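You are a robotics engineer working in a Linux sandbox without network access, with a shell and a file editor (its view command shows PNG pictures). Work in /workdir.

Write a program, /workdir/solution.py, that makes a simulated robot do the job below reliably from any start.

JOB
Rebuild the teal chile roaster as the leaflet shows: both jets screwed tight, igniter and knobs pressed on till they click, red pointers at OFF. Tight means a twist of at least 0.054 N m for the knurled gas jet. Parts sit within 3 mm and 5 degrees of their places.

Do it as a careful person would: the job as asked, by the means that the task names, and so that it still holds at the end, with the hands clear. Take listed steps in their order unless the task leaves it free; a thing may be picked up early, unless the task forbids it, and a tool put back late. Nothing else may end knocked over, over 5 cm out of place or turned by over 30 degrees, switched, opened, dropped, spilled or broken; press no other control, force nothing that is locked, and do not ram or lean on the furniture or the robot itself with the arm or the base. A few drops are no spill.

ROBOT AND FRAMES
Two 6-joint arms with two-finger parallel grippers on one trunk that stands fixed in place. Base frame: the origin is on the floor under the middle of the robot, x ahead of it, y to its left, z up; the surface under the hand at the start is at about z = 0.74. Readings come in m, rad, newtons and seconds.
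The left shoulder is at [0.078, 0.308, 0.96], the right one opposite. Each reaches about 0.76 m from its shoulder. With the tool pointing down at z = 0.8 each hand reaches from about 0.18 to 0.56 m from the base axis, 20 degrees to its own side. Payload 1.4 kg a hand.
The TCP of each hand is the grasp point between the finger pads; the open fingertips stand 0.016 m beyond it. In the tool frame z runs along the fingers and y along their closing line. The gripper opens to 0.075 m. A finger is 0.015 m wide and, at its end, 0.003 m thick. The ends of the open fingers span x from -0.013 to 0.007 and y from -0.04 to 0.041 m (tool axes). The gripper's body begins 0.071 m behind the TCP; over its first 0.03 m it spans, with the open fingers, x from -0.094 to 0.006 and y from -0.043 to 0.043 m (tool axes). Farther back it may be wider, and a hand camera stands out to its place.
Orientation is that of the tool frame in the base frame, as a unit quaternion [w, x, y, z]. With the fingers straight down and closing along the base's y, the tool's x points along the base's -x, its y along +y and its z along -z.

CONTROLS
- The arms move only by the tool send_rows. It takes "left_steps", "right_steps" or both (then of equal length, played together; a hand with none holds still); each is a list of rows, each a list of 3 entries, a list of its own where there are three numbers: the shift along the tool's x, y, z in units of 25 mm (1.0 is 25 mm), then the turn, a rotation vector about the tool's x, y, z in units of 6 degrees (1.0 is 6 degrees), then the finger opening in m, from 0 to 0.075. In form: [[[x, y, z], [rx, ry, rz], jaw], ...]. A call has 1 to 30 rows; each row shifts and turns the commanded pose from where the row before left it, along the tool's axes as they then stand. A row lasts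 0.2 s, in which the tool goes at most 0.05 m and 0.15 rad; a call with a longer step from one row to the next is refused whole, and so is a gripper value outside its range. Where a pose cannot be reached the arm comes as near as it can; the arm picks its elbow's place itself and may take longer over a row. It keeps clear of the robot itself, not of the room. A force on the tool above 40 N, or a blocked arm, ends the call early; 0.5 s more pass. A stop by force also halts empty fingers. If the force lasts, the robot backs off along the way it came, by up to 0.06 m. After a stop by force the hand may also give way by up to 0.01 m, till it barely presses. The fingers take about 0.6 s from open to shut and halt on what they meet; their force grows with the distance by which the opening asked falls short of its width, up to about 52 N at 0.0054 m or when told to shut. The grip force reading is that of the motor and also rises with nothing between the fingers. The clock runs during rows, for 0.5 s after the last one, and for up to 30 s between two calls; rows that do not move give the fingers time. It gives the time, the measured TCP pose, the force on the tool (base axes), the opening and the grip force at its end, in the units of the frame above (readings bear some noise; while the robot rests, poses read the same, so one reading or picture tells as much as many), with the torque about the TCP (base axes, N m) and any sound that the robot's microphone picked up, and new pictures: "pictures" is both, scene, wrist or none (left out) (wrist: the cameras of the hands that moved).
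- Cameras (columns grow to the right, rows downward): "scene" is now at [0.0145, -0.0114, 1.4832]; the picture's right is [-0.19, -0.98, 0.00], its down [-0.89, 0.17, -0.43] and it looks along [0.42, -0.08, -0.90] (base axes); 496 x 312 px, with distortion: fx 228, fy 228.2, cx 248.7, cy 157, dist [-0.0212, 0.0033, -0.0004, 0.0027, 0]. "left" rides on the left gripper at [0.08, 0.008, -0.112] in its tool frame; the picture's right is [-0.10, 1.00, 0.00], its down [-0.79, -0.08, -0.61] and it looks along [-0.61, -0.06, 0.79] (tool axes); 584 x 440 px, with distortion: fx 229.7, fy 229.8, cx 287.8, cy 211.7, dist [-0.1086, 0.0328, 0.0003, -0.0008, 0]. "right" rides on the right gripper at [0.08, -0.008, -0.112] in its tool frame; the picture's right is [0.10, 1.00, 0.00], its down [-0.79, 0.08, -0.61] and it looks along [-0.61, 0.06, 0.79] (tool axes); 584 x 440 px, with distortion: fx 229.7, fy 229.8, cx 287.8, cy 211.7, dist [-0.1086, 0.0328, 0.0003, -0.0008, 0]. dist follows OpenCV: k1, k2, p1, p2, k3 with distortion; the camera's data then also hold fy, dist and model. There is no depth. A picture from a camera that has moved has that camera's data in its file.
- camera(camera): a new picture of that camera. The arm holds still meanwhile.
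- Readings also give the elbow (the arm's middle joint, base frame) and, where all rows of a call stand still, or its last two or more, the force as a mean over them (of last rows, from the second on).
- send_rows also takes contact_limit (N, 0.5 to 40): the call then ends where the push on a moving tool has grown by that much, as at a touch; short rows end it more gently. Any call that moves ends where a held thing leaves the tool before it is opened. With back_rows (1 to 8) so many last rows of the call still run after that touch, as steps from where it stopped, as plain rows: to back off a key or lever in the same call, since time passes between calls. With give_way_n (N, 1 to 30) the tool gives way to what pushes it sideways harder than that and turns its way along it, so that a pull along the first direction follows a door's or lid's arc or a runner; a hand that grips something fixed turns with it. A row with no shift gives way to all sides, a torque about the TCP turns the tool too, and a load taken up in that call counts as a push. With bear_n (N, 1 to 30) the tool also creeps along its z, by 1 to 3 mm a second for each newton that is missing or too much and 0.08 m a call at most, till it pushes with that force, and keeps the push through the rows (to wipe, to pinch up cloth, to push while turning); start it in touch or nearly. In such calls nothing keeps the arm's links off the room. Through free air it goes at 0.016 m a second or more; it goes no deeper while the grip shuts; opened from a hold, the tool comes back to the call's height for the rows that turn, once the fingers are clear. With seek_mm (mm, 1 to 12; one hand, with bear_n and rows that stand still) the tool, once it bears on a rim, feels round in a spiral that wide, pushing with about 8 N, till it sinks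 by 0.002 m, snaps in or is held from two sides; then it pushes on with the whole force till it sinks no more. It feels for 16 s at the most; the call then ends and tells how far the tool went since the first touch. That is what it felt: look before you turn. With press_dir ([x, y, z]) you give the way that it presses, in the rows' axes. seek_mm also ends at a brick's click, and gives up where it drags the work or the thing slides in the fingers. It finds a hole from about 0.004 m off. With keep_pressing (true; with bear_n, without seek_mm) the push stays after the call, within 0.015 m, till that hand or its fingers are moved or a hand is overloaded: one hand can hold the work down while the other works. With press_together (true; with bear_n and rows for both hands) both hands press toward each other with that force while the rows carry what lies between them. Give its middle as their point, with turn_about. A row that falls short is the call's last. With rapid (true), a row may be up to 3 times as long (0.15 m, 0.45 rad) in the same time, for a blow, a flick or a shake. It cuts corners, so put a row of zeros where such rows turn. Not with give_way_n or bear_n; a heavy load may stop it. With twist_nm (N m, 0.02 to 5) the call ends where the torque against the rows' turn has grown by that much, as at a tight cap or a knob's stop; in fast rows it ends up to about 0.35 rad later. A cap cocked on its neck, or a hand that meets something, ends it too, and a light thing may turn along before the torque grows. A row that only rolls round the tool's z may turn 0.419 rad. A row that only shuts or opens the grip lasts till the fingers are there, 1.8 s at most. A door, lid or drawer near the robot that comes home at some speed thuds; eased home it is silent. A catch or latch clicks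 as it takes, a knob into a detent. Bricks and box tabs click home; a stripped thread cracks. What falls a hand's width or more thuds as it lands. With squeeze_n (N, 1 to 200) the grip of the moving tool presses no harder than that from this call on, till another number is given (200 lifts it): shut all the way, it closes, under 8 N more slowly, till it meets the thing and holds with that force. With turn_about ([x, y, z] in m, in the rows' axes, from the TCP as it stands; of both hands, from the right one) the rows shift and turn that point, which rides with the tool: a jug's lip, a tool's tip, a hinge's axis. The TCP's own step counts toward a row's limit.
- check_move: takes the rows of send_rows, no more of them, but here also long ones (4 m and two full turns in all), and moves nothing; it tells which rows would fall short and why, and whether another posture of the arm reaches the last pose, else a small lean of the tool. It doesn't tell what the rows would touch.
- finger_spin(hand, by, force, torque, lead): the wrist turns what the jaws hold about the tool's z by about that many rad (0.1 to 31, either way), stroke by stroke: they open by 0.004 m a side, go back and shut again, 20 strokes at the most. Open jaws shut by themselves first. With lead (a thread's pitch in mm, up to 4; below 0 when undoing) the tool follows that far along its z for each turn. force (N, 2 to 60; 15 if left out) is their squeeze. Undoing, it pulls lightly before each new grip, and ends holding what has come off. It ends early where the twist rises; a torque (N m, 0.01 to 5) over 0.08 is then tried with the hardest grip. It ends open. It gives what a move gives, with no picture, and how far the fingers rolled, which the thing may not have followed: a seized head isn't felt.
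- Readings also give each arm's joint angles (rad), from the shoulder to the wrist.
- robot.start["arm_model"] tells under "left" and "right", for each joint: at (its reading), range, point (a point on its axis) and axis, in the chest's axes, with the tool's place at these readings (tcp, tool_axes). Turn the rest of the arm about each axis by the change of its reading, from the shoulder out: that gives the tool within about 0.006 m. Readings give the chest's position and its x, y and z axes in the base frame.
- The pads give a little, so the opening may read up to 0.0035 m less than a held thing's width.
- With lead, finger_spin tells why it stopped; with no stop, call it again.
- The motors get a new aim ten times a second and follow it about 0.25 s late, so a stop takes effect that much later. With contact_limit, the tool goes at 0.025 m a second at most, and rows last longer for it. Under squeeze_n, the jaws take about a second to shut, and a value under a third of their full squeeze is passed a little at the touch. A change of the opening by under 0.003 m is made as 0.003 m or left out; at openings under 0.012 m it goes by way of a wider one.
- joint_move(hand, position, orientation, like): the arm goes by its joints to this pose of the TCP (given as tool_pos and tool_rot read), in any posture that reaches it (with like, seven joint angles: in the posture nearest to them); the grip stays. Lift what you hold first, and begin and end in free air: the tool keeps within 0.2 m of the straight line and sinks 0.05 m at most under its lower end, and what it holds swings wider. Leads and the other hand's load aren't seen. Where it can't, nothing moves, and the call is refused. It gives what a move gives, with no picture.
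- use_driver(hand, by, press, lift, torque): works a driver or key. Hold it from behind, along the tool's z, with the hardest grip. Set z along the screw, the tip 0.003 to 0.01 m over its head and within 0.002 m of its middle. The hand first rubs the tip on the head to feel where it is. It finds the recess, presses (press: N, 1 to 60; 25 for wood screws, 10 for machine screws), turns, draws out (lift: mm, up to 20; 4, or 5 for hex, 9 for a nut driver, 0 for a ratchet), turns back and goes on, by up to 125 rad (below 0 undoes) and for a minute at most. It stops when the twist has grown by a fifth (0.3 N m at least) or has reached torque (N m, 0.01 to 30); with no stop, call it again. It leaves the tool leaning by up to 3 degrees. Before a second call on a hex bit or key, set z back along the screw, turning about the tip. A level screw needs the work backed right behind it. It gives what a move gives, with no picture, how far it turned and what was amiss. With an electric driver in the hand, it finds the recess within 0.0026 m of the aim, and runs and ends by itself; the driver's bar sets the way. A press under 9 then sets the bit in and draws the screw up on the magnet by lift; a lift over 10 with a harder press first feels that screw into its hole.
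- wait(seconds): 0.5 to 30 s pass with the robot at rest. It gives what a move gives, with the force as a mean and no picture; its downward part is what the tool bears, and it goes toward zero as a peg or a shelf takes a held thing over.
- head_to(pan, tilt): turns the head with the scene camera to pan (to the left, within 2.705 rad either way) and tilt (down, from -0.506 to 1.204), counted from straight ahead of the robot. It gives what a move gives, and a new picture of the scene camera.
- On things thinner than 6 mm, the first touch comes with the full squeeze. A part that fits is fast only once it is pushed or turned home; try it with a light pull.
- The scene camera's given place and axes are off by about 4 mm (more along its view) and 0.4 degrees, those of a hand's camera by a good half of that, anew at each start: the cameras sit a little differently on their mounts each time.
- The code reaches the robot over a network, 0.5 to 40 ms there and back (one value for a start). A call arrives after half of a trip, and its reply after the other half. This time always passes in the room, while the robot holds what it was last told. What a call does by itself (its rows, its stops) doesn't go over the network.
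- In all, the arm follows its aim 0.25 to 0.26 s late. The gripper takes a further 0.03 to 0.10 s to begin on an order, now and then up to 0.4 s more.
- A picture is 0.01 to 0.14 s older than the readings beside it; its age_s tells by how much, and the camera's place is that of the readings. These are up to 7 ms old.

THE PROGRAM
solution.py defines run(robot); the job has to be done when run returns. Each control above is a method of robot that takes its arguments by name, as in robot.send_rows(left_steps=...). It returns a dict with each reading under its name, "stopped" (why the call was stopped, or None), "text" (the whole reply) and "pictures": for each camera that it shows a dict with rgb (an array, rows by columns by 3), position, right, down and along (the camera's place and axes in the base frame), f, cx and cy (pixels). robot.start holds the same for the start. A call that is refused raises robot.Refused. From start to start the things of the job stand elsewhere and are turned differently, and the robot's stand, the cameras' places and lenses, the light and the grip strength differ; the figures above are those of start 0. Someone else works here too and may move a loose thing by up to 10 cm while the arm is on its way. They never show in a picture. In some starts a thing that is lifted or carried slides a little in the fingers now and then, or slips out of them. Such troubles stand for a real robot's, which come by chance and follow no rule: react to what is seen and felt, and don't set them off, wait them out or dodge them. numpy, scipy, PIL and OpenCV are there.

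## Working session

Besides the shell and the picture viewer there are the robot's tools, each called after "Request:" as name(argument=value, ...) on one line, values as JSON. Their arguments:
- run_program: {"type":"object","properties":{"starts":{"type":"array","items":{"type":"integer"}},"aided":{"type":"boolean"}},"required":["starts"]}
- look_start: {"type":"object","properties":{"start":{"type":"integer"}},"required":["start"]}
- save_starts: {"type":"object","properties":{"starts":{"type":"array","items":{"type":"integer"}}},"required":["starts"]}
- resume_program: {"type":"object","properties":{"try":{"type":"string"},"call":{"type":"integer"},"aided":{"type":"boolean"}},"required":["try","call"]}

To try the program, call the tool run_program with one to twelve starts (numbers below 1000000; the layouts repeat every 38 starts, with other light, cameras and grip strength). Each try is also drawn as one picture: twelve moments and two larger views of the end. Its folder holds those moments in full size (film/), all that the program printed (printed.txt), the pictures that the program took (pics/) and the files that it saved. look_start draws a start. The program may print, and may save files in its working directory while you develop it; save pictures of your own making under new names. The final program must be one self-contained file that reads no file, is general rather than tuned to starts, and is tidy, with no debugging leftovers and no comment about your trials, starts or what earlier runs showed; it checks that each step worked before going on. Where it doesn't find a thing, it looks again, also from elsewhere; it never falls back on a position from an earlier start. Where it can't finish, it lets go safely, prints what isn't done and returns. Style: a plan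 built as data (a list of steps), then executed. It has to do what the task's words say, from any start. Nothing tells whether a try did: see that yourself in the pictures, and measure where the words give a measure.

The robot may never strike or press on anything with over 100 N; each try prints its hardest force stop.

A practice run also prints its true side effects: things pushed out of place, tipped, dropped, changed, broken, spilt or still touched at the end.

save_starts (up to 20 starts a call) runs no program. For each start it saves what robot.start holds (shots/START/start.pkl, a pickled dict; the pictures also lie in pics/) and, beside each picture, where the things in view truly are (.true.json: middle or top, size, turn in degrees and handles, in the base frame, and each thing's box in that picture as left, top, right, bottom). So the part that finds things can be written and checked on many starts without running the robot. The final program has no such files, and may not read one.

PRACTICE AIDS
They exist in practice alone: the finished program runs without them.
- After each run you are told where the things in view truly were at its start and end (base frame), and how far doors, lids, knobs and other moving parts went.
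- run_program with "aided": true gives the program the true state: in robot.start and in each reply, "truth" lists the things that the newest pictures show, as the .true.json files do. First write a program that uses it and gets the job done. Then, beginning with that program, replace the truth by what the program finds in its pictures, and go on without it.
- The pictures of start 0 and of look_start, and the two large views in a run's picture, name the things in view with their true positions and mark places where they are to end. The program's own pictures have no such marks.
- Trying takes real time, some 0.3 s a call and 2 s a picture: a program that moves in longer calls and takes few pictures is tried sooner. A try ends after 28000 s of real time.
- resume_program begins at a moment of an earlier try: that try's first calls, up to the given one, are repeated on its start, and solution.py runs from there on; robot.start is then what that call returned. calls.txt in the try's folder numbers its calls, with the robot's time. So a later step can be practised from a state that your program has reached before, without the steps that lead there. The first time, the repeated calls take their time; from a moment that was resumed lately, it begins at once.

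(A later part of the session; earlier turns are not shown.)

```bash
cd /workdir/src; cat 80_bench.py
```

```text
# --------------------------------------------------------------- the bench

TABLE_PLACES = grid((490, 0), (330, 570), 3).reshape(-1, 3)
ARMS_APART = 145.0    # the robot keeps the middles of its arms about so far from each other
VIEW_ATTITUDES = np.array([hand_pose((0, 0, 0), yaw, lean) @ at(0, 0, 0, roll)
                           for yaw in range(-75, 76, 25) for lean in range(0, 61, 5)
                           for roll in range(-90, 91, 30)])


class Bench:
    """Both arms, and what their cameras have told about the things on the table."""

    def __init__(self, robot):
        self.robot, self.calibration = robot, Calibration()
        self.arms = [Arm(robot, side, self.calibration) for side in SHOULDER]
        self.loose = []     # parts that lie about
        self.fitted = []    # steps whose parts sit on their seats
        self.rejected = []  # steps whose parts were found to sit badly, once for each time
        self.last_place = {}    # where each kind of part was last known to be
        self.surveyed = False    # whether the roaster has been looked for since it was last seen

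    @property
    def roaster(self):
        return self.calibration.place(ROASTER)

    @property
    def carrier(self):
        """The arm that holds a part, if any does."""
        return next((arm for arm in self.arms if arm.load), None)

    def fixtures(self, without=None):
        return ([(landmark.shape, self.calibration.place(landmark)) for landmark in LANDMARKS]
                + [(step.kind.shape, self.roaster @ step.seat) for step in self.fitted
                   if step is not without])

    def bodies(self, without=None):
        poses = {part: part.pose for part in self.loose}
        poses.update({arm.load: arm.pose @ arm.held for arm in self.arms if arm.load})
        return self.fixtures(without) + [(part.kind.shape, pose) for part, pose in poses.items()
                                         if part is not without]

    def around(self, arm, without=None):
        """What lies in an arm's view or way. That includes the other hand while it holds something."""
        return self.bodies(without) + self.busy_hand(self.other(arm))

    def busy_hand(self, arm):
        return [(hand_shape(round(arm.width)), arm.pose), (CAMERA_BODY, arm.pose)] if arm.load else []

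    def relief(self, without=None, arm=None):
        bodies = self.around(arm, arm.load) if arm else self.bodies(without)
        if arm and self.other(arm).load:
            bodies.append((self.other(arm).airspace(), np.eye(4)))
        return Relief([*bodies, (KEEP_OUT, self.calibration.place(BOARD))])

    def free_seats(self, kind):
        return [self.roaster @ step.seat for step in PLAN
                if step.kind is kind and step not in self.fitted]

    def homes(self, kind):
        return [self.calibration.place(STAND) @ home for home in kind.homes]

    def other(self, arm):
        return self.arms[arm is self.arms[0]]

    def nearer_arm(self, point):
        return min(self.arms, key=lambda arm: norm(point - SHOULDER[arm.side]))

    # Moving the cameras

    def park(self, arm):
        sign = np.sign(SHOULDER[arm.side][1])
        pose = hand_pose((250, 450 * sign, 960), 40 * sign, 10)
        if norm(arm.pose[:3, 3] - pose[:3, 3]) > 60:
            arm.travel(pose, self.relief(arm=arm))

    def move(self, arm, pose):
        """Bring an arm to a pose. The other one makes way, unless it holds something to be seen."""
        if not self.other(arm).load:
            self.park(self.other(arm))
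        arm.travel(pose, self.relief(arm=arm))

    def viewpoint(self, arm, point, distance, direction):
        """A pose from which the hand camera sees a point past the fingers, about so."""
        other, attitudes = self.other(arm), at(0, 0, 0, arm.heading(point)) @ VIEW_ATTITUDES
        sights = attitudes[:, :3, :3] @ (-0.27, 0, 0.96)
        slant = np.degrees(np.arccos(np.clip(sights @ direction / norm(direction), -1, 1)))
        slant += 60 * (cast(self.busy_hand(other), point, -sights)[1] == FINGER)
        relief, points, options = self.relief(arm=arm), arm.outline(), []
        for back in range(0, 121, 30):
            poses = attitudes.copy()
            poses[:, :3, 3] = point - (distance + back) * sights - poses[:, :3, :3] @ arm.mount[:3, 3]
            cost = slant + 0.15 * back + 3 * arm.strain(poses) + 3 * norm(arm.angles(poses) - arm.q)
            if other.load:
                gap = norm(skeleton(arm.side, poses)[:, :, None] - skeleton(other.side, other.pose)).min((1, 2))
                cost[gap < ARMS_APART] = np.inf
            cost[relief.clearance(poses, points, 22) < 20] = np.inf
            options.append((cost.min(), poses[cost.argmin()]))
        cost, pose = min(options, key=lambda option: option[0])
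        if cost == np.inf:
            raise Unseen("no view of the place can be reached")
        return pose

    def look(self, arm, point, distance, direction=(0, 0, -1)):
        if not arm.load:
            arm.jaw = 75.0
        self.move(arm, self.viewpoint(arm, point, distance, np.array(direction)))
        arm.play([arm.command])
        return self.shoot(arm)

    def shoot(self, arm):
        """Take a picture and correct the calibration by the landmarks in it."""
        shot = arm.shoot(self.around(arm))
        shot.landmarks = [landmark for landmark in LANDMARKS if self.sight(arm, shot, landmark)]
        self.surveyed &= ROASTER not in shot.landmarks
        return shot

    # Landmarks

    def sight(self, arm, shot, landmark, reach=0):
        """Measure a landmark where it is expected, or up to so far from there."""
        calibration = self.calibration
        calibration.doubt(landmark, 0.15, 0.04)
        expected = calibration.place(landmark)
        H = calibration.sensitivity(arm.side, arm.q, expected[:3, 3], landmark)
        doubt = calibration.spread(H)
        try:
            fits = [fit_edges(shot, landmark, expected, 4 * doubt, (6, 4, 2, 2))]
            if fits[0].score < 0.65:
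                fits += [fit_edges(shot, landmark, expected, 4 * doubt, (16, 12, 8, 6, 4, 2, 2))]
            if reach and fits[-1].score < 0.55:
                fits += [fit_edges(shot, landmark, guess, 4 * doubt + spread(10, 1, 0.2, 3),
                                   (10, 8, 6, 4, 3, 2, 2))
                         for guess in landmark.candidates(shot, expected, reach, reach / 10,
                                                          range(-9, 10, 3), 5)]
        except Unseen:
            return False
        fit = max(fits, key=lambda fit: fit.score)
        seen = twist(fit.pose, expected)
        surprise = seen @ inv(doubt) @ seen
        note("sight " + landmark.name, shot, landmark, fit, seen, surprise)
        if fit.count < 60 or fit.score < np.interp(surprise, (8, 15, 30, 31), (0.32, 0.42, 0.42, 0.55)):
            return False
        if surprise > 30:
            calibration.doubt(landmark, norm(seen[:2]), abs(np.degrees(seen[5])))
        calibration.update(H, seen, fit.information / (4 if landmark is ROASTER else 16))
        arm.locate(shot, self.around(arm))
        return True

    def survey_roaster(self, arm):
        for distance, direction in ((240, (0, 0, -1)), (320, (0, 0, -1)), (220, (1, 0, -2))):
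            shot = self.look(arm, carry(self.roaster, (-30, 0, 0)), distance, direction)
            if ROASTER in shot.landmarks or self.sight(arm, shot, ROASTER, 55):
                self.surveyed = True
                return
        self.find_landmarks()
        raise Trouble("the roaster was not where it had been")

    def find_landmarks(self):
        """Find the roaster, the board and the stand with the head's camera."""
        for arm in self.arms:
            self.park(arm)
        missing = list(LANDMARKS)
        for pan, tilt in ((0, 0.95), (0.35, 0.85), (-0.35, 0.85)):
            picture = self.robot.head_to(pan=pan, tilt=tilt)["pictures"]["scene"]
            shot = Shot(picture, camera_pose(picture))
            for landmark in list(missing):
                fit = overview(shot, landmark)
                note("overview " + landmark.name, shot, landmark, fit)
                if fit.score > 0.35:
                    self.calibration.put(landmark, fit.pose, 8, 1.5)
                    missing.remove(landmark)
            if not missing:
                return
        raise Trouble(f"the {missing[0].name} is not in sight")

    def place_lens(self, arm):
        """Measure where the hand camera sits, by its own fingers over the bare table."""
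        sign = np.sign(SHOULDER[arm.side][1])
        for y in (300, 360, 240):
            self.move(arm, hand_pose((260, y * sign, 910), -90 * sign))
            shot, hand = arm.shoot([]), arm.pose
            fit = fit_edges(shot, Fingers(arm.width), hand, spread(3, 3, 0.01, 0.01), (10, 6, 4, 2, 2))
            note("fingers", shot, None, fit, (inv(fit.pose) @ hand)[:3, 3])
            if fit.score > 0.55:
                arm.lens_shift += (inv(fit.pose) @ hand)[:3, 3]
                return
        raise Trouble(f"the {arm.side} fingers can't be made out")

    # Parts

    def rest(self, kind, pose):
        """The pose in which a part would lie about here, and whether it would lie level."""
        seats = [seat for seat in self.free_seats(kind) if abs(seat[2, 3] - pose[2, 3]) < 3]
        for home in self.homes(kind) + seats:
            if norm(home[:2, 3] - pose[:2, 3]) < 6 and pose[2, 2] > 0.98:
                return at(*pose[:2, 3], home[2, 3], yaw_of(pose)), True
        if (rest := kind.rest_like(pose)) is not None:
            ground, placed, under = Relief(self.fixtures()), pose @ inv(rest), carry(rest, kind.surface)
            high = ground.height(carry(placed, under[under[:, 2] < 2])).max()
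            borne = ground.height(circle(placed[:3, 3], 4, 3)).min() > high - 1
            if borne and abs(high - placed[2, 3]) < 5 and tilt_of(placed) < kind.lean + 2:
                return at(*placed[:2, 3], high, yaw_of(placed)) @ rest, True
        return pose, False

    def examine(self, arm, shot, kind, pose):
        """Fit a part to a picture, starting from about this pose."""
        def fit(pose, reaches, aslant):
            pose, level = (pose, False) if aslant else self.rest(kind, pose)
            doubt = spread(6, 0.5, 0.5, 8) if level else spread(6, 5, 8, 8)
            return fit_edges(shot, kind, pose, doubt + arm.spread_at(pose[:3, 3]), reaches)

        def turned_fit(pose, aslant):
            return fit(kind.best_turn(shot, fit(pose, (9, 6, 4, 3, 2), aslant).pose)[0], (3, 2, 2), aslant)

        first = turned_fit(pose, False)
        if 0.25 < first.score < 0.6 and (second := turned_fit(first.pose, True)).score > first.score + 0.15:
            return second
        return first

    def remeasure(self, arm, shot, part):
        """Fit a known part anew, or forget it if the picture does not show it there."""
        fit = best_nearby(lambda pose: self.examine(arm, shot, part.kind, pose), part.pose)
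        note("again " + part.kind.name, shot, part.kind, fit)
        if fit.score > (0.3 if norm((fit.pose - part.pose)[:3, 3]) < 4 else 0.45):
            part.pose = self.rest(part.kind, fit.pose)[0]
        else:
            self.forget(part)
        return fit

    def forget(self, part):
        self.loose.remove(part)
        self.last_place[part.kind] = part.pose[:3, 3]

    def missing(self, kind):
        there = self.loose + self.fitted + [arm.load for arm in self.arms if arm.load]
        return kind.count - sum(thing.kind is kind for thing in there)

    def take_stock(self, arm, shot):
        """Measure the known parts in a picture anew, and look for those that are missing."""
        shot.blank(self.fixtures())
        for part in [part for part in self.loose if part.kind.in_view(shot, part.pose, 20)]:
            self.remeasure(arm, shot, part)
        arm.locate(shot, self.bodies())
        shot.blank(self.bodies())
        for kind in KINDS:
            seats = [seat @ at(0, 0, 0, turn) for seat in self.free_seats(kind) for turn in kind.spare_turns]
            self.admit(arm, shot, kind, self.homes(kind) + seats)
            if self.missing(kind):
                places = self.open_places(shot)
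                self.admit(arm, shot, kind, [guess for rest in kind.rests for guess in
                                             kind.guesses(shot, headings(rest, ROUND, 15), places, 4)])

    def open_places(self, shot):
        """Places in a picture where no known part lies."""
        places = TABLE_PLACES.copy()
        places[:, 2] = Relief(self.fixtures()).height(places)
        places = places[(self.relief().height(places) == places[:, 2]) & (norm(places - shot.eye) < 420)]
        return places[shot.inside(shot.project(places))]

    def admit(self, arm, shot, kind, guesses):
        """Take on the missing parts that a picture shows near these guesses, the clearest first."""
        def evidence(fit):
            return fit.score + kind.likeness(shot, fit.pose)[0]

        fits = [self.examine(arm, shot, kind, kind.best_turn(shot, guess)[0]) for guess in guesses
                if self.missing(kind) and kind.in_view(shot, guess)]
        for fit in sorted(fits, key=evidence, reverse=True):
            note("stock " + kind.name, shot, kind, fit, evidence(fit))
            new = all(norm((part.pose - fit.pose)[:3, 3]) > 10 for part in self.loose if part.kind is kind)
            clear = fit.score > 0.45 and evidence(fit) > kind.enough and kind.best_turn(shot, fit.pose)[1]
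            if new and clear and self.missing(kind):
                self.loose.append(Part(kind, self.rest(kind, fit.pose)[0]))
                arm.locate(shot, self.bodies())
                shot.blank([(kind.shape, fit.pose)])

    def survey_parts(self):
        for landmark, x in ((STAND, -20), (STAND, 160), (BOARD, -110), (BOARD, 70)):
            point = carry(self.calibration.place(landmark), (x, 0, 10))
            arm = self.nearer_arm(point)
            self.take_stock(arm, self.look(arm, point, 260))

    def search(self, kind):
        """The loose parts of a kind. If none is known, look over the table, nearest places first."""
        near = self.last_place.get(kind, self.roaster[:3, 3])
        points = grid((460, 0), (220, 420), (220, 210)).reshape(-1, 3) + (0, 0, TABLE + 20)
        points = [near, *sorted(points, key=lambda point: norm(point - near))]
        while not (parts := [part for part in self.loose if part.kind is kind]):
            if not points:
                raise Trouble(f"no {kind.name} is to be found")
            arm = self.nearer_arm(points[0])
            self.take_stock(arm, self.look(arm, points.pop(0), 260))
        return parts

    def inspect(self, arm, kind, pose):
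        """Measure a part on the roaster from two sides. Gives its pose there, if it was seen."""
        doubt, seen = spread(3, 3, 4, 5), False
        for side in (-1, 1):
            middle = carry(self.roaster @ pose, kind.surface.mean(0))
            shot = self.look(arm, middle, 150 + kind.radius, (0.3, 0.8 * side, -1))
            guess = self.roaster @ pose
            fit = best_nearby(lambda start: fit_edges(shot, kind, guess, doubt, (8, 5, 3, 2, 2), start), guess)
            note("inspect " + kind.name, shot, kind, fit)
            if fit.score > 0.4:
                pose, seen = inv(self.roaster) @ fit.pose, True
                doubt = inv(inv(doubt) + fit.information / 4) + spread(0.4, 0.4, 0.4, 0.4)
        return pose if seen else None


def best_nearby(fit_from, pose):
    """The fit from a pose or, if that one is poor, from a little to the side if that is better."""
    fit = fit_from(pose)
    if fit.score > 0.7:
        return fit
    others = [fit_from(at(*shift, 0) @ pose) for shift in ((5, 0), (-5, 0), (0, 5), (0, -5))]
    return max([fit, *others], key=lambda other: other.score + 0.05 * (other is fit))


def overview(shot, landmark):
    """The best fit of a landmark anywhere in a picture of the whole table."""
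    fits = [Fit(None, 0.0, 0, None)]
    for yaw in (0, 180) if landmark is ROASTER else (0,):
        middle = at(520, 0, landmark.level, yaw)
        for rough in landmark.candidates(shot, middle, (200, 420), 12, (-5, 5), 2):
            fits += [fit_edges(shot, landmark, guess, spread(10, 2, 0.5, 5), (6, 4, 3, 2, 2))
                     for guess in landmark.candidates(shot, rough, 16, 4, range(-15, 16, 3), 1)]
    return max(fits, key=lambda fit: fit.score)
```

```bash
cd /workdir/src; cat 50_roaster.py 51_hand.py 54_parts.py
```

```text
# ------------------------------------------------------------- the roaster
# Its frame: origin in the middle of the burner on the top face, x toward the
# back, y to the left of someone who stands at the knobs.

STUDS = [(0.0, 22.3), (0.0, -22.3)]
SOCKET = (-75.1, 0.0)
STEMS = [(-139.8, 56.0), (-139.8, -56.0)]
SLOT_ANGLES = (45, 135, 225, 315)


class Roaster:
    name, level, swell = "roaster", 800.0, 0.001
    body = [box(TEAL, (-175, 110), (-125, 125), (-54, -1)),
            box(METAL, (-99, 104), (-118, 118), (-2, -0.7))]
    fittings = ([Tube(METAL, 45, 0, 6.6, 40.2), Tube(METAL, 9.4, 0, 8.7, pose=at(*SOCKET, 0))]
                + [Tube(BRASS, 3, 0, 9, pose=at(*p, 0)) for p in STUDS]
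                + [Tube(BRASS, 3, 0, 17, pose=at(*p, 0)) for p in STEMS]
                + [box(METAL, (86, 117), (-7.5, 7.5), (0, 16.3), at(0, 0, 0, a))
                   for a in SLOT_ANGLES])
    shape = body + fittings

    def __init__(self):
        """Rows of point, tangent, band, order (1 a step, 2 a line) and sign."""
        def oblong(x0, x1, half, z, step):
            return outline(np.array([(x0, -half, z), (x1, -half, z),
                                     (x1, half, z), (x0, half, z)]), step)

        plain, dark, paint = (BLACK, 1, 0), (BLACK, 1, 1), (BLACK, 2, -1)
        marks = [(oblong(-99.2, 104.3, 118.1, -0.7, 6), (TEAL, 1, -1)),
                 (circle((0, 0, 6.6), 45.1, 6), plain), (circle((0, 0, 6.6), 40.2, 5), plain),
                 (circle((*SOCKET, 8.7), 2.8, 2), dark), (circle((*SOCKET, 8.7), 9.4, 4), plain)]
        marks += [(carry_edges(at(0, 0, 0, a), oblong(89.6, 113.7, 3.75, 16.3, 3)), dark)
                  for a in SLOT_ANGLES]
        strokes = [(-2.1, 37.6, 7.1, 37.6), (-2.1, 31, 7.1, 31), (-2.1, 26, 7.1, 26),
                   (2.5, 35.8, 2.5, 32.8), (-0.6, -25.5, 5.2, -25.5), (-0.6, -26.5, -0.6, -30.5),
                   (27.9, 0.6, 34.3, 0.6), (34.3, -0.4, 34.3, -3.9),
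                   (27.9, -6.4, 34.3, -6.4), (34.3, -7.4, 34.3, -10.9)]
        lettering = np.vstack([segment((a, b, 0), (c, d, 0), 2.5) for a, b, c, d in strokes]
                              + [circle((2.3, -35, 0), 2.9, 3), circle((31.1, 7.1, 0), 3.2, 3)])
        for stem in STEMS:
            marks += [(circle((*stem, 0.3), 6.9, 3), (BRASS, 1, 1)),
                      (carry_edges(at(*stem, 0), lettering), paint)]
        self.edges = np.vstack([np.c_[rows, np.tile(kind, (len(rows), 1))] for rows, kind in marks])

    def measure(self, shot, pose, reach):
        edges = carry_edges(pose, self.edges)
        edges = edges[shot.sees(edges[:, :3], self.shape, pose, slack=3)]
        if len(edges) < 10:
            raise Unseen("the roaster is out of view")
        pixels, normals = edge_normals(shot, edges)
        band, order, sign = edges[:, 6].astype(int), edges[:, 7:8], edges[:, 8:9]
        profile = edge_profiles(shot, shot.bands, pixels, normals, reach)
        profile = profile[np.arange(len(edges)), :, band]
        response = np.where(order == 1, profile[:, 5:-1] - profile[:, 1:-5],
                            profile[:, 3:-3] - (profile[:, 6:] + profile[:, :-6]) / 2)
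        response = np.where(sign == 0, abs(response), response * sign)
        return edges[:, :3], pixels, normals, *best_peaks(response, reach)

    def candidates(self, shot, guess, reach, step, turns, count):
        """The poses around a guess at which the teal in the picture fits best."""
        offsets, poses, scores = grid((0, 0), reach, step).reshape(-1, 3), [], []
        for turn in turns:
            pose = guess @ at(0, 0, 0, turn)
            points = carry(pose, grid((-32, 0), (216, 180), 12).reshape(-1, 3))
            points = points[shot.sees(points, self.shape, pose, slack=40)]
            if len(points) == 0:
                raise Unseen("the roaster is out of view")
            rays = (points - shot.eye) / norm(points - shot.eye)[:, None]
            depth, colour = cast([(self.body, pose)], shot.eye, rays)
            points[colour != NOTHING] = (shot.eye + rays * depth[:, None])[colour != NOTHING]
            teal, _ = shot.likeness_at(TEAL, points + offsets[:, None])
            scores.append(teal @ np.where(colour == TEAL, 1.0, -0.7) / max(1, (colour == TEAL).sum()))
            poses += [frame(offset) @ pose for offset in offsets]
        scores, poses = np.concatenate(scores), np.array(poses)
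        return poses[best_apart(poses[:, :3, 3], scores, 2 * step, count)]


ROASTER = Roaster()


# ------------------------------------------------------------- the gripper

FINGER_FACES = ([(6.5, 16), (-3, 15.5), (-12, 7), (-18, 0), (-34, -20), (6.5, -20)],    # x, z
                [(6.5, -20), (-34, -20), (-60, -40), (-100, -57), (-100, -66), (7, -66)])
HAND_BODY = [box(FINGER, (-100, 7), (-45, 45), (-101, -66)),
             box(FINGER, (-76, -12), (-32, 32), (-200, -101))]
CAMERA_BODY = [box(FINGER, (62, 93), (-26, 26), (-138, -100))]
HAND_CORNERS = np.array([(x, sign * y, z) for sign in (1, -1) for x, y, z in (
    (5, 22, 16), (-12, 25, 7), (-34, 31, -20), (6, 31, -20), (-60, 36, -40), (-100, 45, -57),
    (7, 45, -66), (-100, 45, -101), (93, 26, -100), (93, 26, -138))])
PADS = at(1.5, 0, 12.5)    # where the fingertips hold small things


def finger_part(face, opening):
    corners = np.array([(x, opening / 2 + y, z) for x, z in face
                        for y in (0, np.interp(-z, (-16, 20, 66), (2.5, 11, 24)))])
    return [Hull(FINGER, corners * (1, sign, 1)) for sign in (1, -1)]


@cache
def hand_shape(opening):
    """The gripper in the tool frame, without its camera."""
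    return [solid for face in FINGER_FACES for solid in finger_part(face, opening)] + HAND_BODY


@cache
def hand_points(opening):
    """Points on the two fingertips, and on the rest of the hand."""
    shape = hand_shape(opening)
    return points_on(shape[:2], 5), np.vstack([points_on(shape[2:4], 8), points_on(shape[4:] + CAMERA_BODY, 16)])


def drawn_back(T, height):
    """A hand's pose, or each of many, raised in the plane of its finger pads."""
    way = (0, 0, 1) - T[..., 2:3, 1] * T[..., :3, 1]
    out = T.copy()
    out[..., :3, 3] += height * way / np.maximum(way[..., 2:], 0.3)
    return out


def pivoted(held, angle):
    """The pose of a part in the tool frame, after it has turned between the pads."""
    return PADS @ frame(w=(0, np.radians(angle), 0)) @ inv(PADS) @ held


def pinch(point, yaw, lean=0.0):
    """The hand pose whose fingertips straddle an upright line and just reach down to a point."""
    rise = 3.5 * np.cos(np.radians(lean)) + 5 * abs(np.sin(np.radians(lean)))
    return hand_pose(np.add(point, (0, 0, rise)), yaw, lean) @ inv(PADS)


class Fingers:
    """The outline of both fingers as their own camera sees it."""

    RIM = np.array([(-34, 0, -25), (-25.1, 0, -12), (-17.8, 0, 0), (-11.6, 0, 7), (-7.2, 0, 12),
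                    (-2.9, 0, 15), (4.2, 0.9, 16), (6.2, 2.2, 16), (5, 3.7, 14), (5, 4.8, 8),
                    (5, 6.2, 0), (5, 8.6, -12), (5, 12.2, -20), (5, 16.3, -30), (5, 20.6, -40)])

    swell = 0.001

    def __init__(self, opening):
        rims = [(self.RIM + (0, opening / 2, 0)) * (1, sign, 1) for sign in (1, -1)]
        self.edges = np.vstack([segment(a, b, 2.5) for rim in rims for a, b in zip(rim, rim[1:])])

    def measure(self, shot, pose, reach):
        edges = carry_edges(pose, self.edges)
        pixels, normals = edge_normals(shot, edges)
        profile = edge_profiles(shot, np.exp(-shot.bands[..., BLACK] / 2), pixels, normals, reach)
        response = 2 * abs(profile[:, 5:-1] - profile[:, 1:-5]) / profile.mean(1, keepdims=True)
        return edges[:, :3], pixels, normals, *best_peaks(response, reach)


# --------------------------------------------------------------- the parts
# A part's frame has its origin under its middle, as it sits on the roaster.

ROUND = 15    # a round part is taken to look the same after every turn of so many degrees
ALONG_X = frame(w=(0, np.pi / 2, 0))
LEANS = range(-20, 56, 5)
CLEAR = {BLACK: 0.3, RED: 0.1, WOOD: 0.22}    # the contrast at which a mark is taken to be seen


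@dataclass(eq=False)
class Grip:
    poses: np.ndarray    # of the hand, in the part's frame
    width: float
    opening: int
    squeeze: int = 200
    risk: float = 0.0    # what it costs on top, if the hold is poor

    def fits(self, width):
        return abs(width - self.width) < 3.5


def pinches(point, yaws=(0,), leans=LEANS):
    return np.array([pinch(point, yaw, lean) for yaw in yaws for lean in leans])


def table_pinches(rest, places, yaws, leans, gap=1.7):
    """Grasps on a part that lies so, with the fingertips just off the table."""
    return inv(rest) @ np.vstack([pinches((x, y, gap), yaws, leans) for x, y in places])


def plate(corners):
    """A black piece that stands in the x-z plane."""
    return Hull(BLACK, [(x, y, z) for x, z in corners for y in (-3.65, 3.65)])


def lying(radius, middle):
    return at(-middle, 0, radius) @ ALONG_X


def headings(rest, period, step):
    """The distinct attitudes of a part that rests so and, upright, has this symmetry."""
    return [at(0, 0, 0, yaw) @ rest for yaw in range(0, period if abs(rest[2, 2]) > 0.9 else 360, step)]


@dataclass(eq=False)
class Kind(Model):
    name: str
    shape: list
    grips: list
    lift: float                 # so far above its seat, it is clear of it
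    count: int = 1
    weight: float = 0.0         # N
    symmetry: int = ROUND
    marks: int = 0              # so many of its last solids tell how it is turned
    play: float = 2.0           # so far off its seat, it still goes in
    rim: float = 5.0            # so far above its seat it rests if it does not
    aside: float = 0.0          # so far beside its seat, it stands out against what is behind it
    enough: float = 1.2         # how much outline and colour together prove it to be there
    rests: tuple = (np.eye(4),)    # the ways in which it lies on flat ground
    homes: tuple = ()           # its places in the stand
    spare_turns: tuple = ()     # turns at which a seat can hold it between two grasps

    def __post_init__(self):
        super().__init__(self.name, self.shape)
        self.turns = np.array([at(0, 0, 0, yaw) for yaw in range(0, 360, self.symmetry)])
        self.surface = points_on(self.shape, 6)
        self.radius = int(norm(self.surface[:, :2]).max())
        self.lean = 2.5 + 150 / norm(self.surface).max()    # so aslant it may seem on its seat

    def best_turn(self, shot, pose):
        """The pose turned about the part's own axis to where its marks stand out, and whether they do."""
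        poses = pose @ np.array([at(0, 0, 0, yaw) for yaw in np.arange(-0.5, 0.5, 1 / 180) * self.symmetry])
        contrast = np.zeros(len(poses))
        for mark in self.shape[len(self.shape) - self.marks:]:
            inside, around = (shot.sample(shot.bands, shot.project(carry(poses, points)))[..., mark.colour]
                              for points in (mark.core(), halo(mark)))
            contrast += np.maximum(0, inside.mean(1) - np.percentile(around, 80, axis=1)) / CLEAR[mark.colour]
        return (poses[contrast.argmax()], True) if contrast.max() > 1 else (pose, not self.marks)

    def rest_like(self, pose):
        """The way of lying that this pose comes close to, if any."""
        return next((rest for rest in self.rests if rest[2, :3] @ pose[2, :3] > 0.87), None)

    def in_view(self, shot, pose, pixels=0):
        """Whether a picture shows most of the part, and at least so large."""
        points = carry(pose, self.surface)
        return (norm(pose[:3, 3] - shot.eye) < 420 and np.ptp(shot.project(points), axis=0).max() > pixels
                and shot.sees(points, self.shape).mean() > 0.62)


@dataclass(eq=False)
class Part:
    kind: Kind
    pose: np.ndarray


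UPRIGHT, ROLLED, FALLEN = np.eye(4), lying(7.3, 6), lying(6, 19)
FLAT = [at(0, 38 * sign, 3.65) @ frame(w=(sign * np.pi / 2, 0, 0)) for sign in (1, -1)]
JET = Kind(
    "gas jet", [Tube(BRASS, 7.6, -0.5, 11.5), Tube(BRASS, 3.1, 11.5, 15.8)],
    [Grip(pinches((0, 0, 3.5)), 13.7, 25, 25),
     Grip(table_pinches(ROLLED, [(0, 0)], (0, 180), range(-30, 56, 5), 3.5), 13.7, 25, 25, risk=20)],
    lift=9, count=2, play=1.5, rests=[UPRIGHT, ROLLED], homes=[at(x, 110, 22) for x in (-23, 23)])
IGNITER = Kind(
    "igniter", [Tube(WHITE, 6.3, 10, 29), Tube(WHITE, 2.9, 29, 31.5), Tube(BRASS, 2.7, 0, 10)],
    [Grip(table_pinches(FALLEN, [(-3, y) for y in (-2, 0, 2)], (75, 90, 105, 255, 270, 285), (0, 20, 40)),
          31.5, 42, 25),
     Grip(table_pinches(FALLEN, [(x, 0) for x in (-5, 0, 6)], (0, 180), range(-30, 56, 5)), 10.6, 19, 40),
     Grip(pinches((0, 0, 14), leans=range(-45, 56, 5)), 10.6, 26, 40)],
    lift=12, play=1.5, rim=7, aside=24, rests=[UPRIGHT, FALLEN], homes=[at(0, 60, 13)])
BURNER = Kind(
    "burner body", [Tube(METAL, 56.6, 18, 24), Tube(METAL, 49.9, 0, 18), Tube(METAL, 35, 24, 28, 31),
                    Tube(METAL, 14.5, 24, 37), Tube(METAL, 9.5, 37, 43),
                    *(Tube(BLACK, 3.1, 24, 24.3, pose=at(0, y, 0)) for y in (22, -22))],
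    [Grip(pinches((0, 0, 26), range(0, 180, 10)), 28.6, 44),
     Grip(pinches((0, 0, 38.5), range(0, 180, 10), range(60, 80, 4)), 18.5, 36)], lift=20, weight=2.3, symmetry=180, marks=2)
LARGE_RING = Kind(
    "large flame ring", [Tube(BRASS, 56.6, -0.5, 13.5, 37.2)],
    [Grip(pinches((0, 46.6, 5.5), (0, 180)), 19.2, 34)], lift=10, weight=4.0)
LARGE_COVER = Kind(
    "large flame cover", [Tube(BLACK, 60, 7.6, 9.8, 30), Tube(BLACK, 35, 0, 7.6, 32)],
    [Grip(pinches((0, 45, 3), (0, 180)), 30.2, 44)], lift=10, weight=2.5)
SMALL_RING = Kind(
    "small flame ring", [Tube(BRASS, 19.1, 0.4, 15.1, 12.3)],
    [Grip(pinches((0, 0, 4)), 35.8, 46)], lift=12, weight=0.8, rim=6)
SMALL_COVER = Kind(
    "small flame cover", [Tube(BLACK, 22, 8, 12.6), Tube(BLACK, 9.5, 0, 8)],
    [Grip(pinches((0, 0, 3)), 42.6, 56)], lift=11, weight=0.8, rim=6, aside=85)
SUPPORT = Kind(
    "pan support", [plate([(-11.5, 0), (11.5, 0), (11.5, 69.5), (-11.5, 69.5)]),
                    plate([(11.5, 48), (20.5, 58), (20.5, 69.5), (11.5, 69.5)]),
                    plate([(20.5, 58), (50, 64), (50, 69.5), (20.5, 69.5)]),
                    plate([(-11.5, 69.5), (-4, 69.5), (-4, 77), (-11.5, 77)])],
    [Grip(pinches((0, 0, 24), leans=range(-30, 46, 5)), 7.6, 24),
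     Grip(np.vstack([table_pinches(rest, [(0, 0)], (90, 270), range(-30, 56, 5)) for rest in FLAT]),
          23, 36, risk=20)],
    lift=20, count=4, weight=0.6, symmetry=360, play=1.8, rim=16, rests=FLAT,
    homes=[at(0, y, 6) for y in (11, -29, -69, -109)], spare_turns=(0, 180))
KNOB = Kind(
    "gas knob", [Tube(WHITE, 19.8, 0, 13.5), box(WHITE, (-17.7, 17.7), (-5.5, 5.5), (13.5, 27.5)),
                 box(RED, (2.5, 15.5), (-1.5, 1.5), (27.5, 27.8))],
    [Grip(pinches((0, 0, 4), range(0, 360, 15)), 38.6, 54), Grip(pinches((0, 0, 16), (0, 180)), 10.9, 28)],
    lift=18, count=2, weight=0.3, symmetry=360, marks=1, rim=14)
SCREEN = Kind(
    "roasting screen", [Tube(METAL, 100, 0, 7, 93), Tube(WOOD, 9.3, 112, 171, pose=at(0, 0, 26) @ ALONG_X)],
    [Grip(np.array([hand_pose((123, 0, 26), yaw, lean, side) @ at(0, 0, -abs(side) / 11) for yaw in (0, 180)
                    for lean in range(-10, 31, 10) for side in range(-45, 46, 9)]), 19.0, 35)],
    lift=9, weight=2.3, symmetry=360, marks=1, enough=1.42, spare_turns=(90, 180, 270))
KINDS = (SCREEN, LARGE_COVER, LARGE_RING, BURNER, SUPPORT, SMALL_COVER, KNOB, SMALL_RING, IGNITER, JET)
```

```bash
cd /workdir/src; cat 40_vision.py 52_models.py 60_calibration.py
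```

```text
# ------------------------------------------------------------------ vision

# Colours of solids. Where two meet, the edge is told by the first of them.
RED, BRASS, WHITE, BLACK, METAL, TEAL, WOOD, FINGER, NOTHING = range(9)
TABLE_GREEN = np.array([106, 128, 110], np.float32)


def ramp(x, low, high):
    return np.clip((x - low) / (high - low), 0, 1)


def camera_pose(picture):
    T = frame(1000 * np.array(picture["position"]))
    axes = np.transpose([picture["right"], picture["down"], picture["along"]])
    T[:3, :3] = Rotation.from_matrix(axes).as_matrix()
    return T


class Shot:
    """A picture, its camera's pose, and the known bodies that may hide things in it."""

    def __init__(self, picture, pose, bodies=()):
        self.rgb, self.pose, self.bodies = picture["rgb"], pose, list(bodies)
        self.focal = np.array([picture["f"], picture.get("fy", picture["f"])])
        self.centre = np.array([picture["cx"], picture["cy"]])
        self.dist = np.array(picture.get("dist", np.zeros(5)), float)
        self.bands, self.likeness = colour_maps(self.rgb)
        self.landmarks = []    # those that were made out in it

    @property
    def eye(self):
        return self.pose[:3, 3]

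    def project(self, points):
        Y = (np.asarray(points, float) - self.eye) @ self.pose[:3, :3]
        depth = np.maximum(Y[..., 2], 0.3 * norm(Y))
        x, y = Y[..., 0] / depth, Y[..., 1] / depth
        r2 = x * x + y * y
        k1, k2, p1, p2, k3 = self.dist
        gain = 1 + r2 * (k1 + r2 * (k2 + r2 * k3))
        u = x * gain + 2 * p1 * x * y + p2 * (r2 + 2 * x * x)
        v = y * gain + 2 * p2 * x * y + p1 * (r2 + 2 * y * y)
        return np.stack([u, v], -1) * self.focal + self.centre

    def rays(self, pixels):
        flat = ((np.asarray(pixels, float) - self.centre) / self.focal).reshape(-1, 1, 2)
        flat = cv2.undistortPoints(flat, np.eye(3), self.dist)[:, 0]
        rays = np.c_[flat, np.ones(len(flat))] @ self.pose[:3, :3].T
        return rays / norm(rays)[:, None]

    def inside(self, pixels, border=3):
        size = np.array(self.rgb.shape[1::-1])
        return ((pixels >= border) & (pixels < size - border)).all(-1)

    def sample(self, image, pixels):
        """Values of an image at a two-dimensional array of pixel positions."""
        return np.concatenate([cv2.remap(image, np.float32(pixels[k:k + 30000]), None, cv2.INTER_LINEAR,
                                         borderMode=cv2.BORDER_REPLICATE)
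                               for k in range(0, len(pixels), 30000)])

    def others(self, shape):
        return [body for body in self.bodies if body[0] is not shape]

    def sees(self, points, shape, pose=None, slack=1.0):
        """Which points on a shape lie in the picture, unhidden. Given its pose, it hides some itself."""
        bodies = self.others(shape) + ([] if pose is None else [(shape, pose)])
        rays = points - self.eye
        depth, _ = cast(bodies, self.eye, rays / norm(rays)[:, None])
        return self.inside(self.project(points)) & (depth > norm(rays) - slack)

    @cached_property
    def unhidden(self):
        """An image that is 1 where the hand is out of the way."""
        pixels = np.mgrid[2:self.rgb.shape[1]:4, 2:self.rgb.shape[0]:4].T
        _, colour = cast(self.bodies[:1], self.eye, self.rays(pixels))
        free = cv2.erode(np.float32(colour != FINGER).reshape(pixels.shape[:2]), np.ones((3, 3)))
        return cv2.resize(free, self.rgb.shape[1::-1])

    def blank(self, bodies):
        """Take the colours of known bodies out, so that nothing else is found in them."""
        for shape, pose in bodies:
            for solid in shape:
                rim = cv2.convexHull(np.int32(self.project(carry(pose, solid.points(10))).round()))
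                cv2.fillConvexPoly(self.likeness[solid.colour], rim, 0)
                cv2.polylines(self.likeness[solid.colour], [rim], True, 0, 4)

    def likeness_at(self, colour, points):
        """How like a colour a two-dimensional array of points looks, and which are in view."""
        pixels = self.project(points)
        seen = self.sample(self.unhidden, pixels) * self.inside(pixels)
        return self.sample(self.likeness[colour], pixels) * seen, seen


def colour_maps(rgb):
    """For each colour, a band in which it stands out and each pixel's likeness to it."""
    rgb = cv2.GaussianBlur(rgb.astype(np.float32), (0, 0), 0.7)
    r, g, b = cv2.split(rgb)
    table = rgb[(g > 1.1 * r) & (g < 1.5 * r) & (g > 1.02 * b)]
    r, g, b = cv2.split(rgb * TABLE_GREEN / np.median([*table[::20], *[TABLE_GREEN] * 50], 0))
    level = (r + g + b) / 3 + 12
    red, yellow = (r - g) / level, (r + 0.5 * g - 1.5 * b) / (1.5 * level)
    teal, light, pale = (g + b - 2 * r) / (2 * level), np.log(level / 127), np.log((b + 12) / 122)
    tint = np.hypot(2 * red, yellow)
    bands = {RED: red / 2, BRASS: yellow, WHITE: pale, BLACK: -light, METAL: -tint,
             TEAL: teal, WOOD: red}
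    grey = ramp(red, -0.125, -0.07) * ramp(tint, 0.42, 0.28)
    likeness = {RED: ramp(red, 0.3, 0.6), BRASS: ramp(yellow, 0.52, 0.68),
                WHITE: grey * ramp(tint, 0.33, 0.22) * ramp(light, -0.5, -0.1),
                BLACK: grey * ramp(light, -0.3, -0.6),
                METAL: grey * ramp(light, -0.9, -0.5), TEAL: ramp(teal, 0.35, 0.55),
                WOOD: ramp(red, 0.03, 0.12)}
    return np.dstack([bands[colour] for colour in range(FINGER)]), likeness


def edge_normals(shot, edges):
    """Pixel positions of edge points, and unit vectors toward the edges' left."""
    pixels = shot.project(edges[:, :3])
    along = shot.project(edges[:, :3] + 0.1 * edges[:, 3:6]) - pixels
    along /= norm(along)[:, None] + 1e-12
    return pixels, np.c_[along[:, 1], -along[:, 0]]


def edge_profiles(shot, image, pixels, normals, reach):
    """The image across each edge point, in half pixels, smoothed along the edge."""
    steps = np.arange(-reach - 2, reach + 2.01, 0.5)
    across = pixels[:, None] + steps[:, None] * normals[:, None]
    along = 0.8 * np.c_[-normals[:, 1], normals[:, 0]][:, None]
    return sum(shot.sample(image, across + k * along) for k in (-1, 0, 1)) / 3


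def best_peaks(response, reach):
    """Offset in pixels and weight of the best peak near the middle of each row."""
    steps = 0.5 * (np.arange(response.shape[1]) - (response.shape[1] - 1) / 2)
    middle = response[:, 1:-1]
    peaks = (middle >= response[:, :-2]) & (middle > response[:, 2:])
    merit = np.where(peaks, middle * np.exp(-(steps[1:-1] / reach) ** 2), 0)
    rows, best = np.arange(len(response)), merit.argmax(1) + 1
    before, peak, after = (response[rows, best + k] for k in (-1, 0, 1))
    found = merit.max(1) > 0
    offset = steps[best] + 0.25 * (before - after) / np.minimum(before - 2 * peak + after, -1e-9)
    return np.where(found, offset, 0), np.where(found, ramp(peak, 0, 0.15) ** 2, 0)


@dataclass
class Fit:
    pose: np.ndarray
    score: float           # the share of the model's edges that were found in place
    count: int             # how many of its edge points were in view
    information: np.ndarray


def fit_edges(shot, model, guess, spread, reaches, start=None):
    """Move a model from a guess, or from another start, until its edges lie on the picture's.

    spread is the covariance of the guess, and reaches are the distances in
    pixels over which edges are looked for, round by round. Blur may swell or
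    shrink the whole outline a little, which is fitted along with the pose."""
    pose, prior = guess if start is None else start, block_diag(inv(spread), model.swell ** -2)
    for reach in reaches:
        try:
            points, pixels, normals, offset, weight = model.measure(shot, pose, reach)
        except Unseen:
            return Fit(guess, 0.0, 0, 0 * spread)
        shifts = np.stack([((shot.project(points + 0.1 * e) - pixels) * normals).sum(1) / 0.1
                           for e in np.eye(3)], 1)
        J = np.c_[shifts, np.cross(points - pose[:3, 3], shifts), np.ones(len(points))]
        step, pull = np.zeros(7), prior @ np.r_[twist(pose, guess), 0]
        for k in range(6):
            scale = max(0.6, 0.6 * reach * 0.7 ** k)
            robust = weight / (1 + ((offset - J @ step) / scale) ** 2) ** 2
            information = J.T @ (J * robust[:, None])
            step = np.linalg.solve(information + prior, J.T @ (robust * offset) - pull)
        pose = nudge(pose, step[:6])
    score = weight[abs(offset - J @ step) < 1].sum() / max(20, len(weight))
    information -= np.outer(information[6], information[6]) / (information + prior)[6, 6]
    return Fit(pose, score, len(weight), information[:6, :6])


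def spread(shift, height, tilt, turn):
    """Covariance of a pose from its deviations in mm and degrees."""
    return np.diag(np.r_[shift, shift, height, np.radians([tilt, tilt, turn])] ** 2)


def grid(centre, reach, step):
    """Points at height zero, in rows along x and columns along y."""
    xs, ys = (np.arange(-r, r + 1e-6, s) for r, s in np.broadcast(np.broadcast_to(reach, 2), step))
    return np.dstack(np.meshgrid(centre[0] + xs, centre[1] + ys, 0.0, indexing="ij"))


def best_apart(places, scores, apart, count):
    """Indices of the best scores whose places lie apart from each other."""
    scores, chosen = scores.copy(), []
    while len(chosen) < count and scores.max() > -np.inf:
        chosen.append(scores.argmax())
        scores[norm(places - places[chosen[-1]]) < apart] = -np.inf
    return chosen


# ------------------------------------------------- finding things in pictures

def halo(solid, attitude=np.eye(4)):
    """Points around a solid, where its colour should have ended."""
    points = carry(attitude, solid.points(5))
    low, size = points.min(0), np.ptp(points, axis=0)
    rim = outline(shadow(points) * (1, 1, 0), size.max() / 6)
    margin = 3 + 0.3 * size[2] + 0.05 * size[:2].min()
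    return rim[:, :3] + margin * np.cross(rim[:, 3:], (0, 0, 1)) + (0, 0, low[2] + size[2] / 2)


class Model:
    """A shape to look for. Its first solid is the one that tells most."""

    swell = 0.5    # pixels

    def __init__(self, name, shape):
        self.name, self.shape = name, shape
        self.cores = {}
        for colour in dict.fromkeys(solid.colour for solid in shape):
            points = np.vstack([solid.core() for solid in shape if solid.colour == colour])
            self.cores[colour] = np.random.default_rng(0).permutation(points)[:60]

    def measure(self, shot, pose, reach):
        """Points on the outline, and how far and how clearly the picture shows it beside them."""
        eye, own, others = carry(inv(pose), shot.eye), [(self.shape, pose)], shot.others(self.shape)
        step = 2.5 * norm(eye) / shot.focal[0]
        edges = carry_edges(pose, np.vstack([solid.edges(eye, step) for solid in self.shape]))
        edges = edges[shot.sees(edges[:, :3], self.shape, pose, slack=0.2)]
        if len(edges) < 6:
            raise Unseen(f"the {self.name} is out of view")
        pixels, normals = edge_normals(shot, edges)
        left, right = (cast(own, shot.eye, shot.rays(pixels + k * normals))[1] for k in (1, -1))
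        outward, inside = normals * np.where(left < right, -1, 1)[:, None], np.minimum(left, right)
        behind = cast(own + others, shot.eye, shot.rays(pixels + 2 * outward))[1]
        keep = (left != right) & ~((inside == BLACK) & np.isin(behind, (BLACK, FINGER)))
        if keep.sum() < 6:
            raise Unseen(f"the {self.name} is hidden")
        edges, pixels, outward, inside, behind = (a[keep] for a in (edges, pixels, outward, inside, behind))
        profile = edge_profiles(shot, shot.bands, pixels, outward, reach)
        rise = profile[:, 5:-1] - profile[:, 1:-5]
        response = np.where(behind < inside, 1, -1)[:, None] * rise[np.arange(len(edges)), :,
                                                                     np.minimum(inside, behind)]
        return edges[:, :3], pixels, outward, *best_peaks(response + 0.3 * abs(rise[..., BLACK]), reach)

    def likeness(self, shot, attitude, places=np.zeros((1, 3))):
        """How well the colours in a picture suit this attitude at each of many places."""
        def share(colour, points):
            like, seen = shot.likeness_at(colour, places[:, None] + points)
            return like.sum(1) / np.maximum(seen.sum(1), 0.6 * len(points))

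        first, *others = (share(colour, carry(attitude, points))
                          for colour, points in self.cores.items())
        return first + 0.3 * sum(others) - share(self.shape[0].colour, halo(self.shape[0], attitude))

    def guesses(self, shot, attitudes, places, count):
        """The likeliest poses among these attitudes at these places."""
        colour, poses, scores = self.shape[0].colour, [], []
        for attitude in attitudes:
            probes = places[:, None] + carry(attitude, self.cores[colour][:8])
            likely = places[shot.likeness_at(colour, probes)[0].mean(1) > 0.25]
            if len(likely):
                scores.append(self.likeness(shot, attitude, likely))
                poses.append(attitude + np.pad(likely[..., None], ((0, 0), (0, 1), (3, 0))))
        if not poses:
            return []
        scores, poses = np.concatenate(scores), np.concatenate(poses)
        apart = 4 + 0.15 * np.ptp(self.cores[colour], axis=0).max()
        return [poses[k] for k in best_apart(poses[:, :3, 3], scores, apart, count) if scores[k] > 0.4]


class Landmark(Model):
    """A wooden thing that lies on the table and helps to calibrate the arms."""

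    level = TABLE

    def candidates(self, shot, guess, reach, step, turns, count):
        places = grid(guess[:2, 3], reach, step).reshape(-1, 3) + (0, 0, TABLE)
        return self.guesses(shot, [at(0, 0, 0, yaw_of(guess) + a) for a in turns], places, count)


BOARD = Landmark("board", [box(WOOD, (-150, 150), (-137.5, 137.5), (0, 6))])
STAND = Landmark("stand", [box(WOOD, (-42.5, 42.5), (-135, 135), (0, 22))])
# Other people's things lie to the left of the board: low ones first, then tall ones.
KEEP_OUT = [box(WOOD, (-190, 250), (141, 400), (0, 45)), box(WOOD, (-190, 250), (177, 400), (0, 195))]


# ------------------------------------------------------------- calibration

LANDMARKS = (ROASTER, BOARD, STAND)


class Calibration:
    """A Kalman filter over the errors of both arms' readings and the landmarks' places.

    An arm's errors are joint offsets, a shift of its base, a shift and a turn of
    its tool, and a local rest that fades as the arm moves on."""

    LOCAL = np.r_[0.9, 0.9, 0.9, np.radians([0.4, 0.4, 0.2])]
    ARM = np.r_[np.radians([0.5, 0.5, 0.7, 3.5, 2.2, 2.8]), 4, 4, 5, 2, 2, 4, [0.007] * 3, LOCAL]
    STATES = dict(zip(("left", "right", *LANDMARKS), np.split(np.arange(51), (21, 42, 45, 48))))

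    def __init__(self):
        self.state, self.covariance, self.last_q = np.zeros(51), np.zeros((51, 51)), {}
        for side in SHOULDER:
            # In the usual working posture, the base's shift makes up for the offsets.
            factors = np.eye(21)
            factors[6:9, :6] = -forward(side, np.array([0, -0.9, 1.2, 1.27, 0, 0]))[1][:3]
            factors *= self.ARM
            self.covariance[np.ix_(*[self.STATES[side]] * 2)] = factors @ factors.T

    def place(self, landmark):
        x, y, yaw = self.state[self.STATES[landmark]]
        return at(x, y, landmark.level, np.degrees(yaw))

    def put(self, landmark, pose, shift, turn):
        """Start again from this pose of a landmark, good to so many mm and degrees."""
        states = self.STATES[landmark]
        self.state[states] = *pose[:2, 3], np.radians(yaw_of(pose))
        self.covariance[states, :] = self.covariance[:, states] = 0
        self.doubt(landmark, shift, turn)

    def doubt(self, landmark, shift, turn):
        states = self.STATES[landmark]
        self.covariance[states, states] += np.array([shift, shift, np.radians(turn)]) ** 2

    def errors(self, side):
        offsets, shift, tool, local = np.split(self.state[self.STATES[side]], (6, 9, 15))
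        return offsets, frame(tool[:3], tool[3:]), local + np.r_[shift, 0, 0, 0]

    def pose(self, side, q):
        """Where the hand truly is at these readings of the joints."""
        offsets, tool, rest = self.errors(side)
        return nudge(forward(side, q + offsets)[0] @ tool, rest)

    def angles(self, side, poses, least_bend):
        offsets, tool, rest = self.errors(side)
        return inverse(side, nudge(poses, -rest) @ inv(tool), least_bend) - offsets

    def moved_to(self, side, q):
        """Let the local error fade. A nearly straight arm's readings count for little."""
        keep = np.exp(-norm(q - self.last_q.get(side, q + 9)) / 0.5)
        local = self.STATES[side][-6:]
        self.state[local] *= keep
        self.covariance[local, :] *= keep
        self.covariance[:, local] *= keep
        size = self.LOCAL * (1 + np.array([8, 8, 8, 2, 2, 2]) * ramp(q[2], 0.85, 0.25) ** 2)
        self.covariance[local, local] += (1 - keep ** 2) * size ** 2
        self.last_q[side] = q

    def sensitivity(self, side, q, point, landmark=None):
        """How the twist by which a thing at this point seems off depends on the state."""
        T, J = forward(side, q + self.errors(side)[0])
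        lever = np.eye(6)
        lever[:3, 3:] = np.cross(np.eye(3), point - T[:3, 3]).T
        H = np.zeros((6, 51))
        H[:, self.STATES[side]] = -lever @ np.hstack(
            [J, np.eye(6, 3), np.kron(np.eye(2), T[:3, :3]), np.eye(6)])
        if landmark:
            H[[0, 1, 5], self.STATES[landmark]] = 1
        return H

    def spread(self, H):
        return H @ self.covariance @ H.T + spread(0.3, 0.3, 0.1, 0.1)

    def update(self, H, seen, information):
        """Take in the twist by which a landmark seemed off its expected pose."""
        noise = inv(information + 1e-3 * inv(self.spread(H))) + spread(0.1, 0.1, 0.03, 0.03)
        gain = self.covariance @ H.T @ inv(H @ self.covariance @ H.T + noise)
        self.state += gain @ seen
        self.covariance -= gain @ H @ self.covariance
        self.covariance = (self.covariance + self.covariance.T) / 2
```

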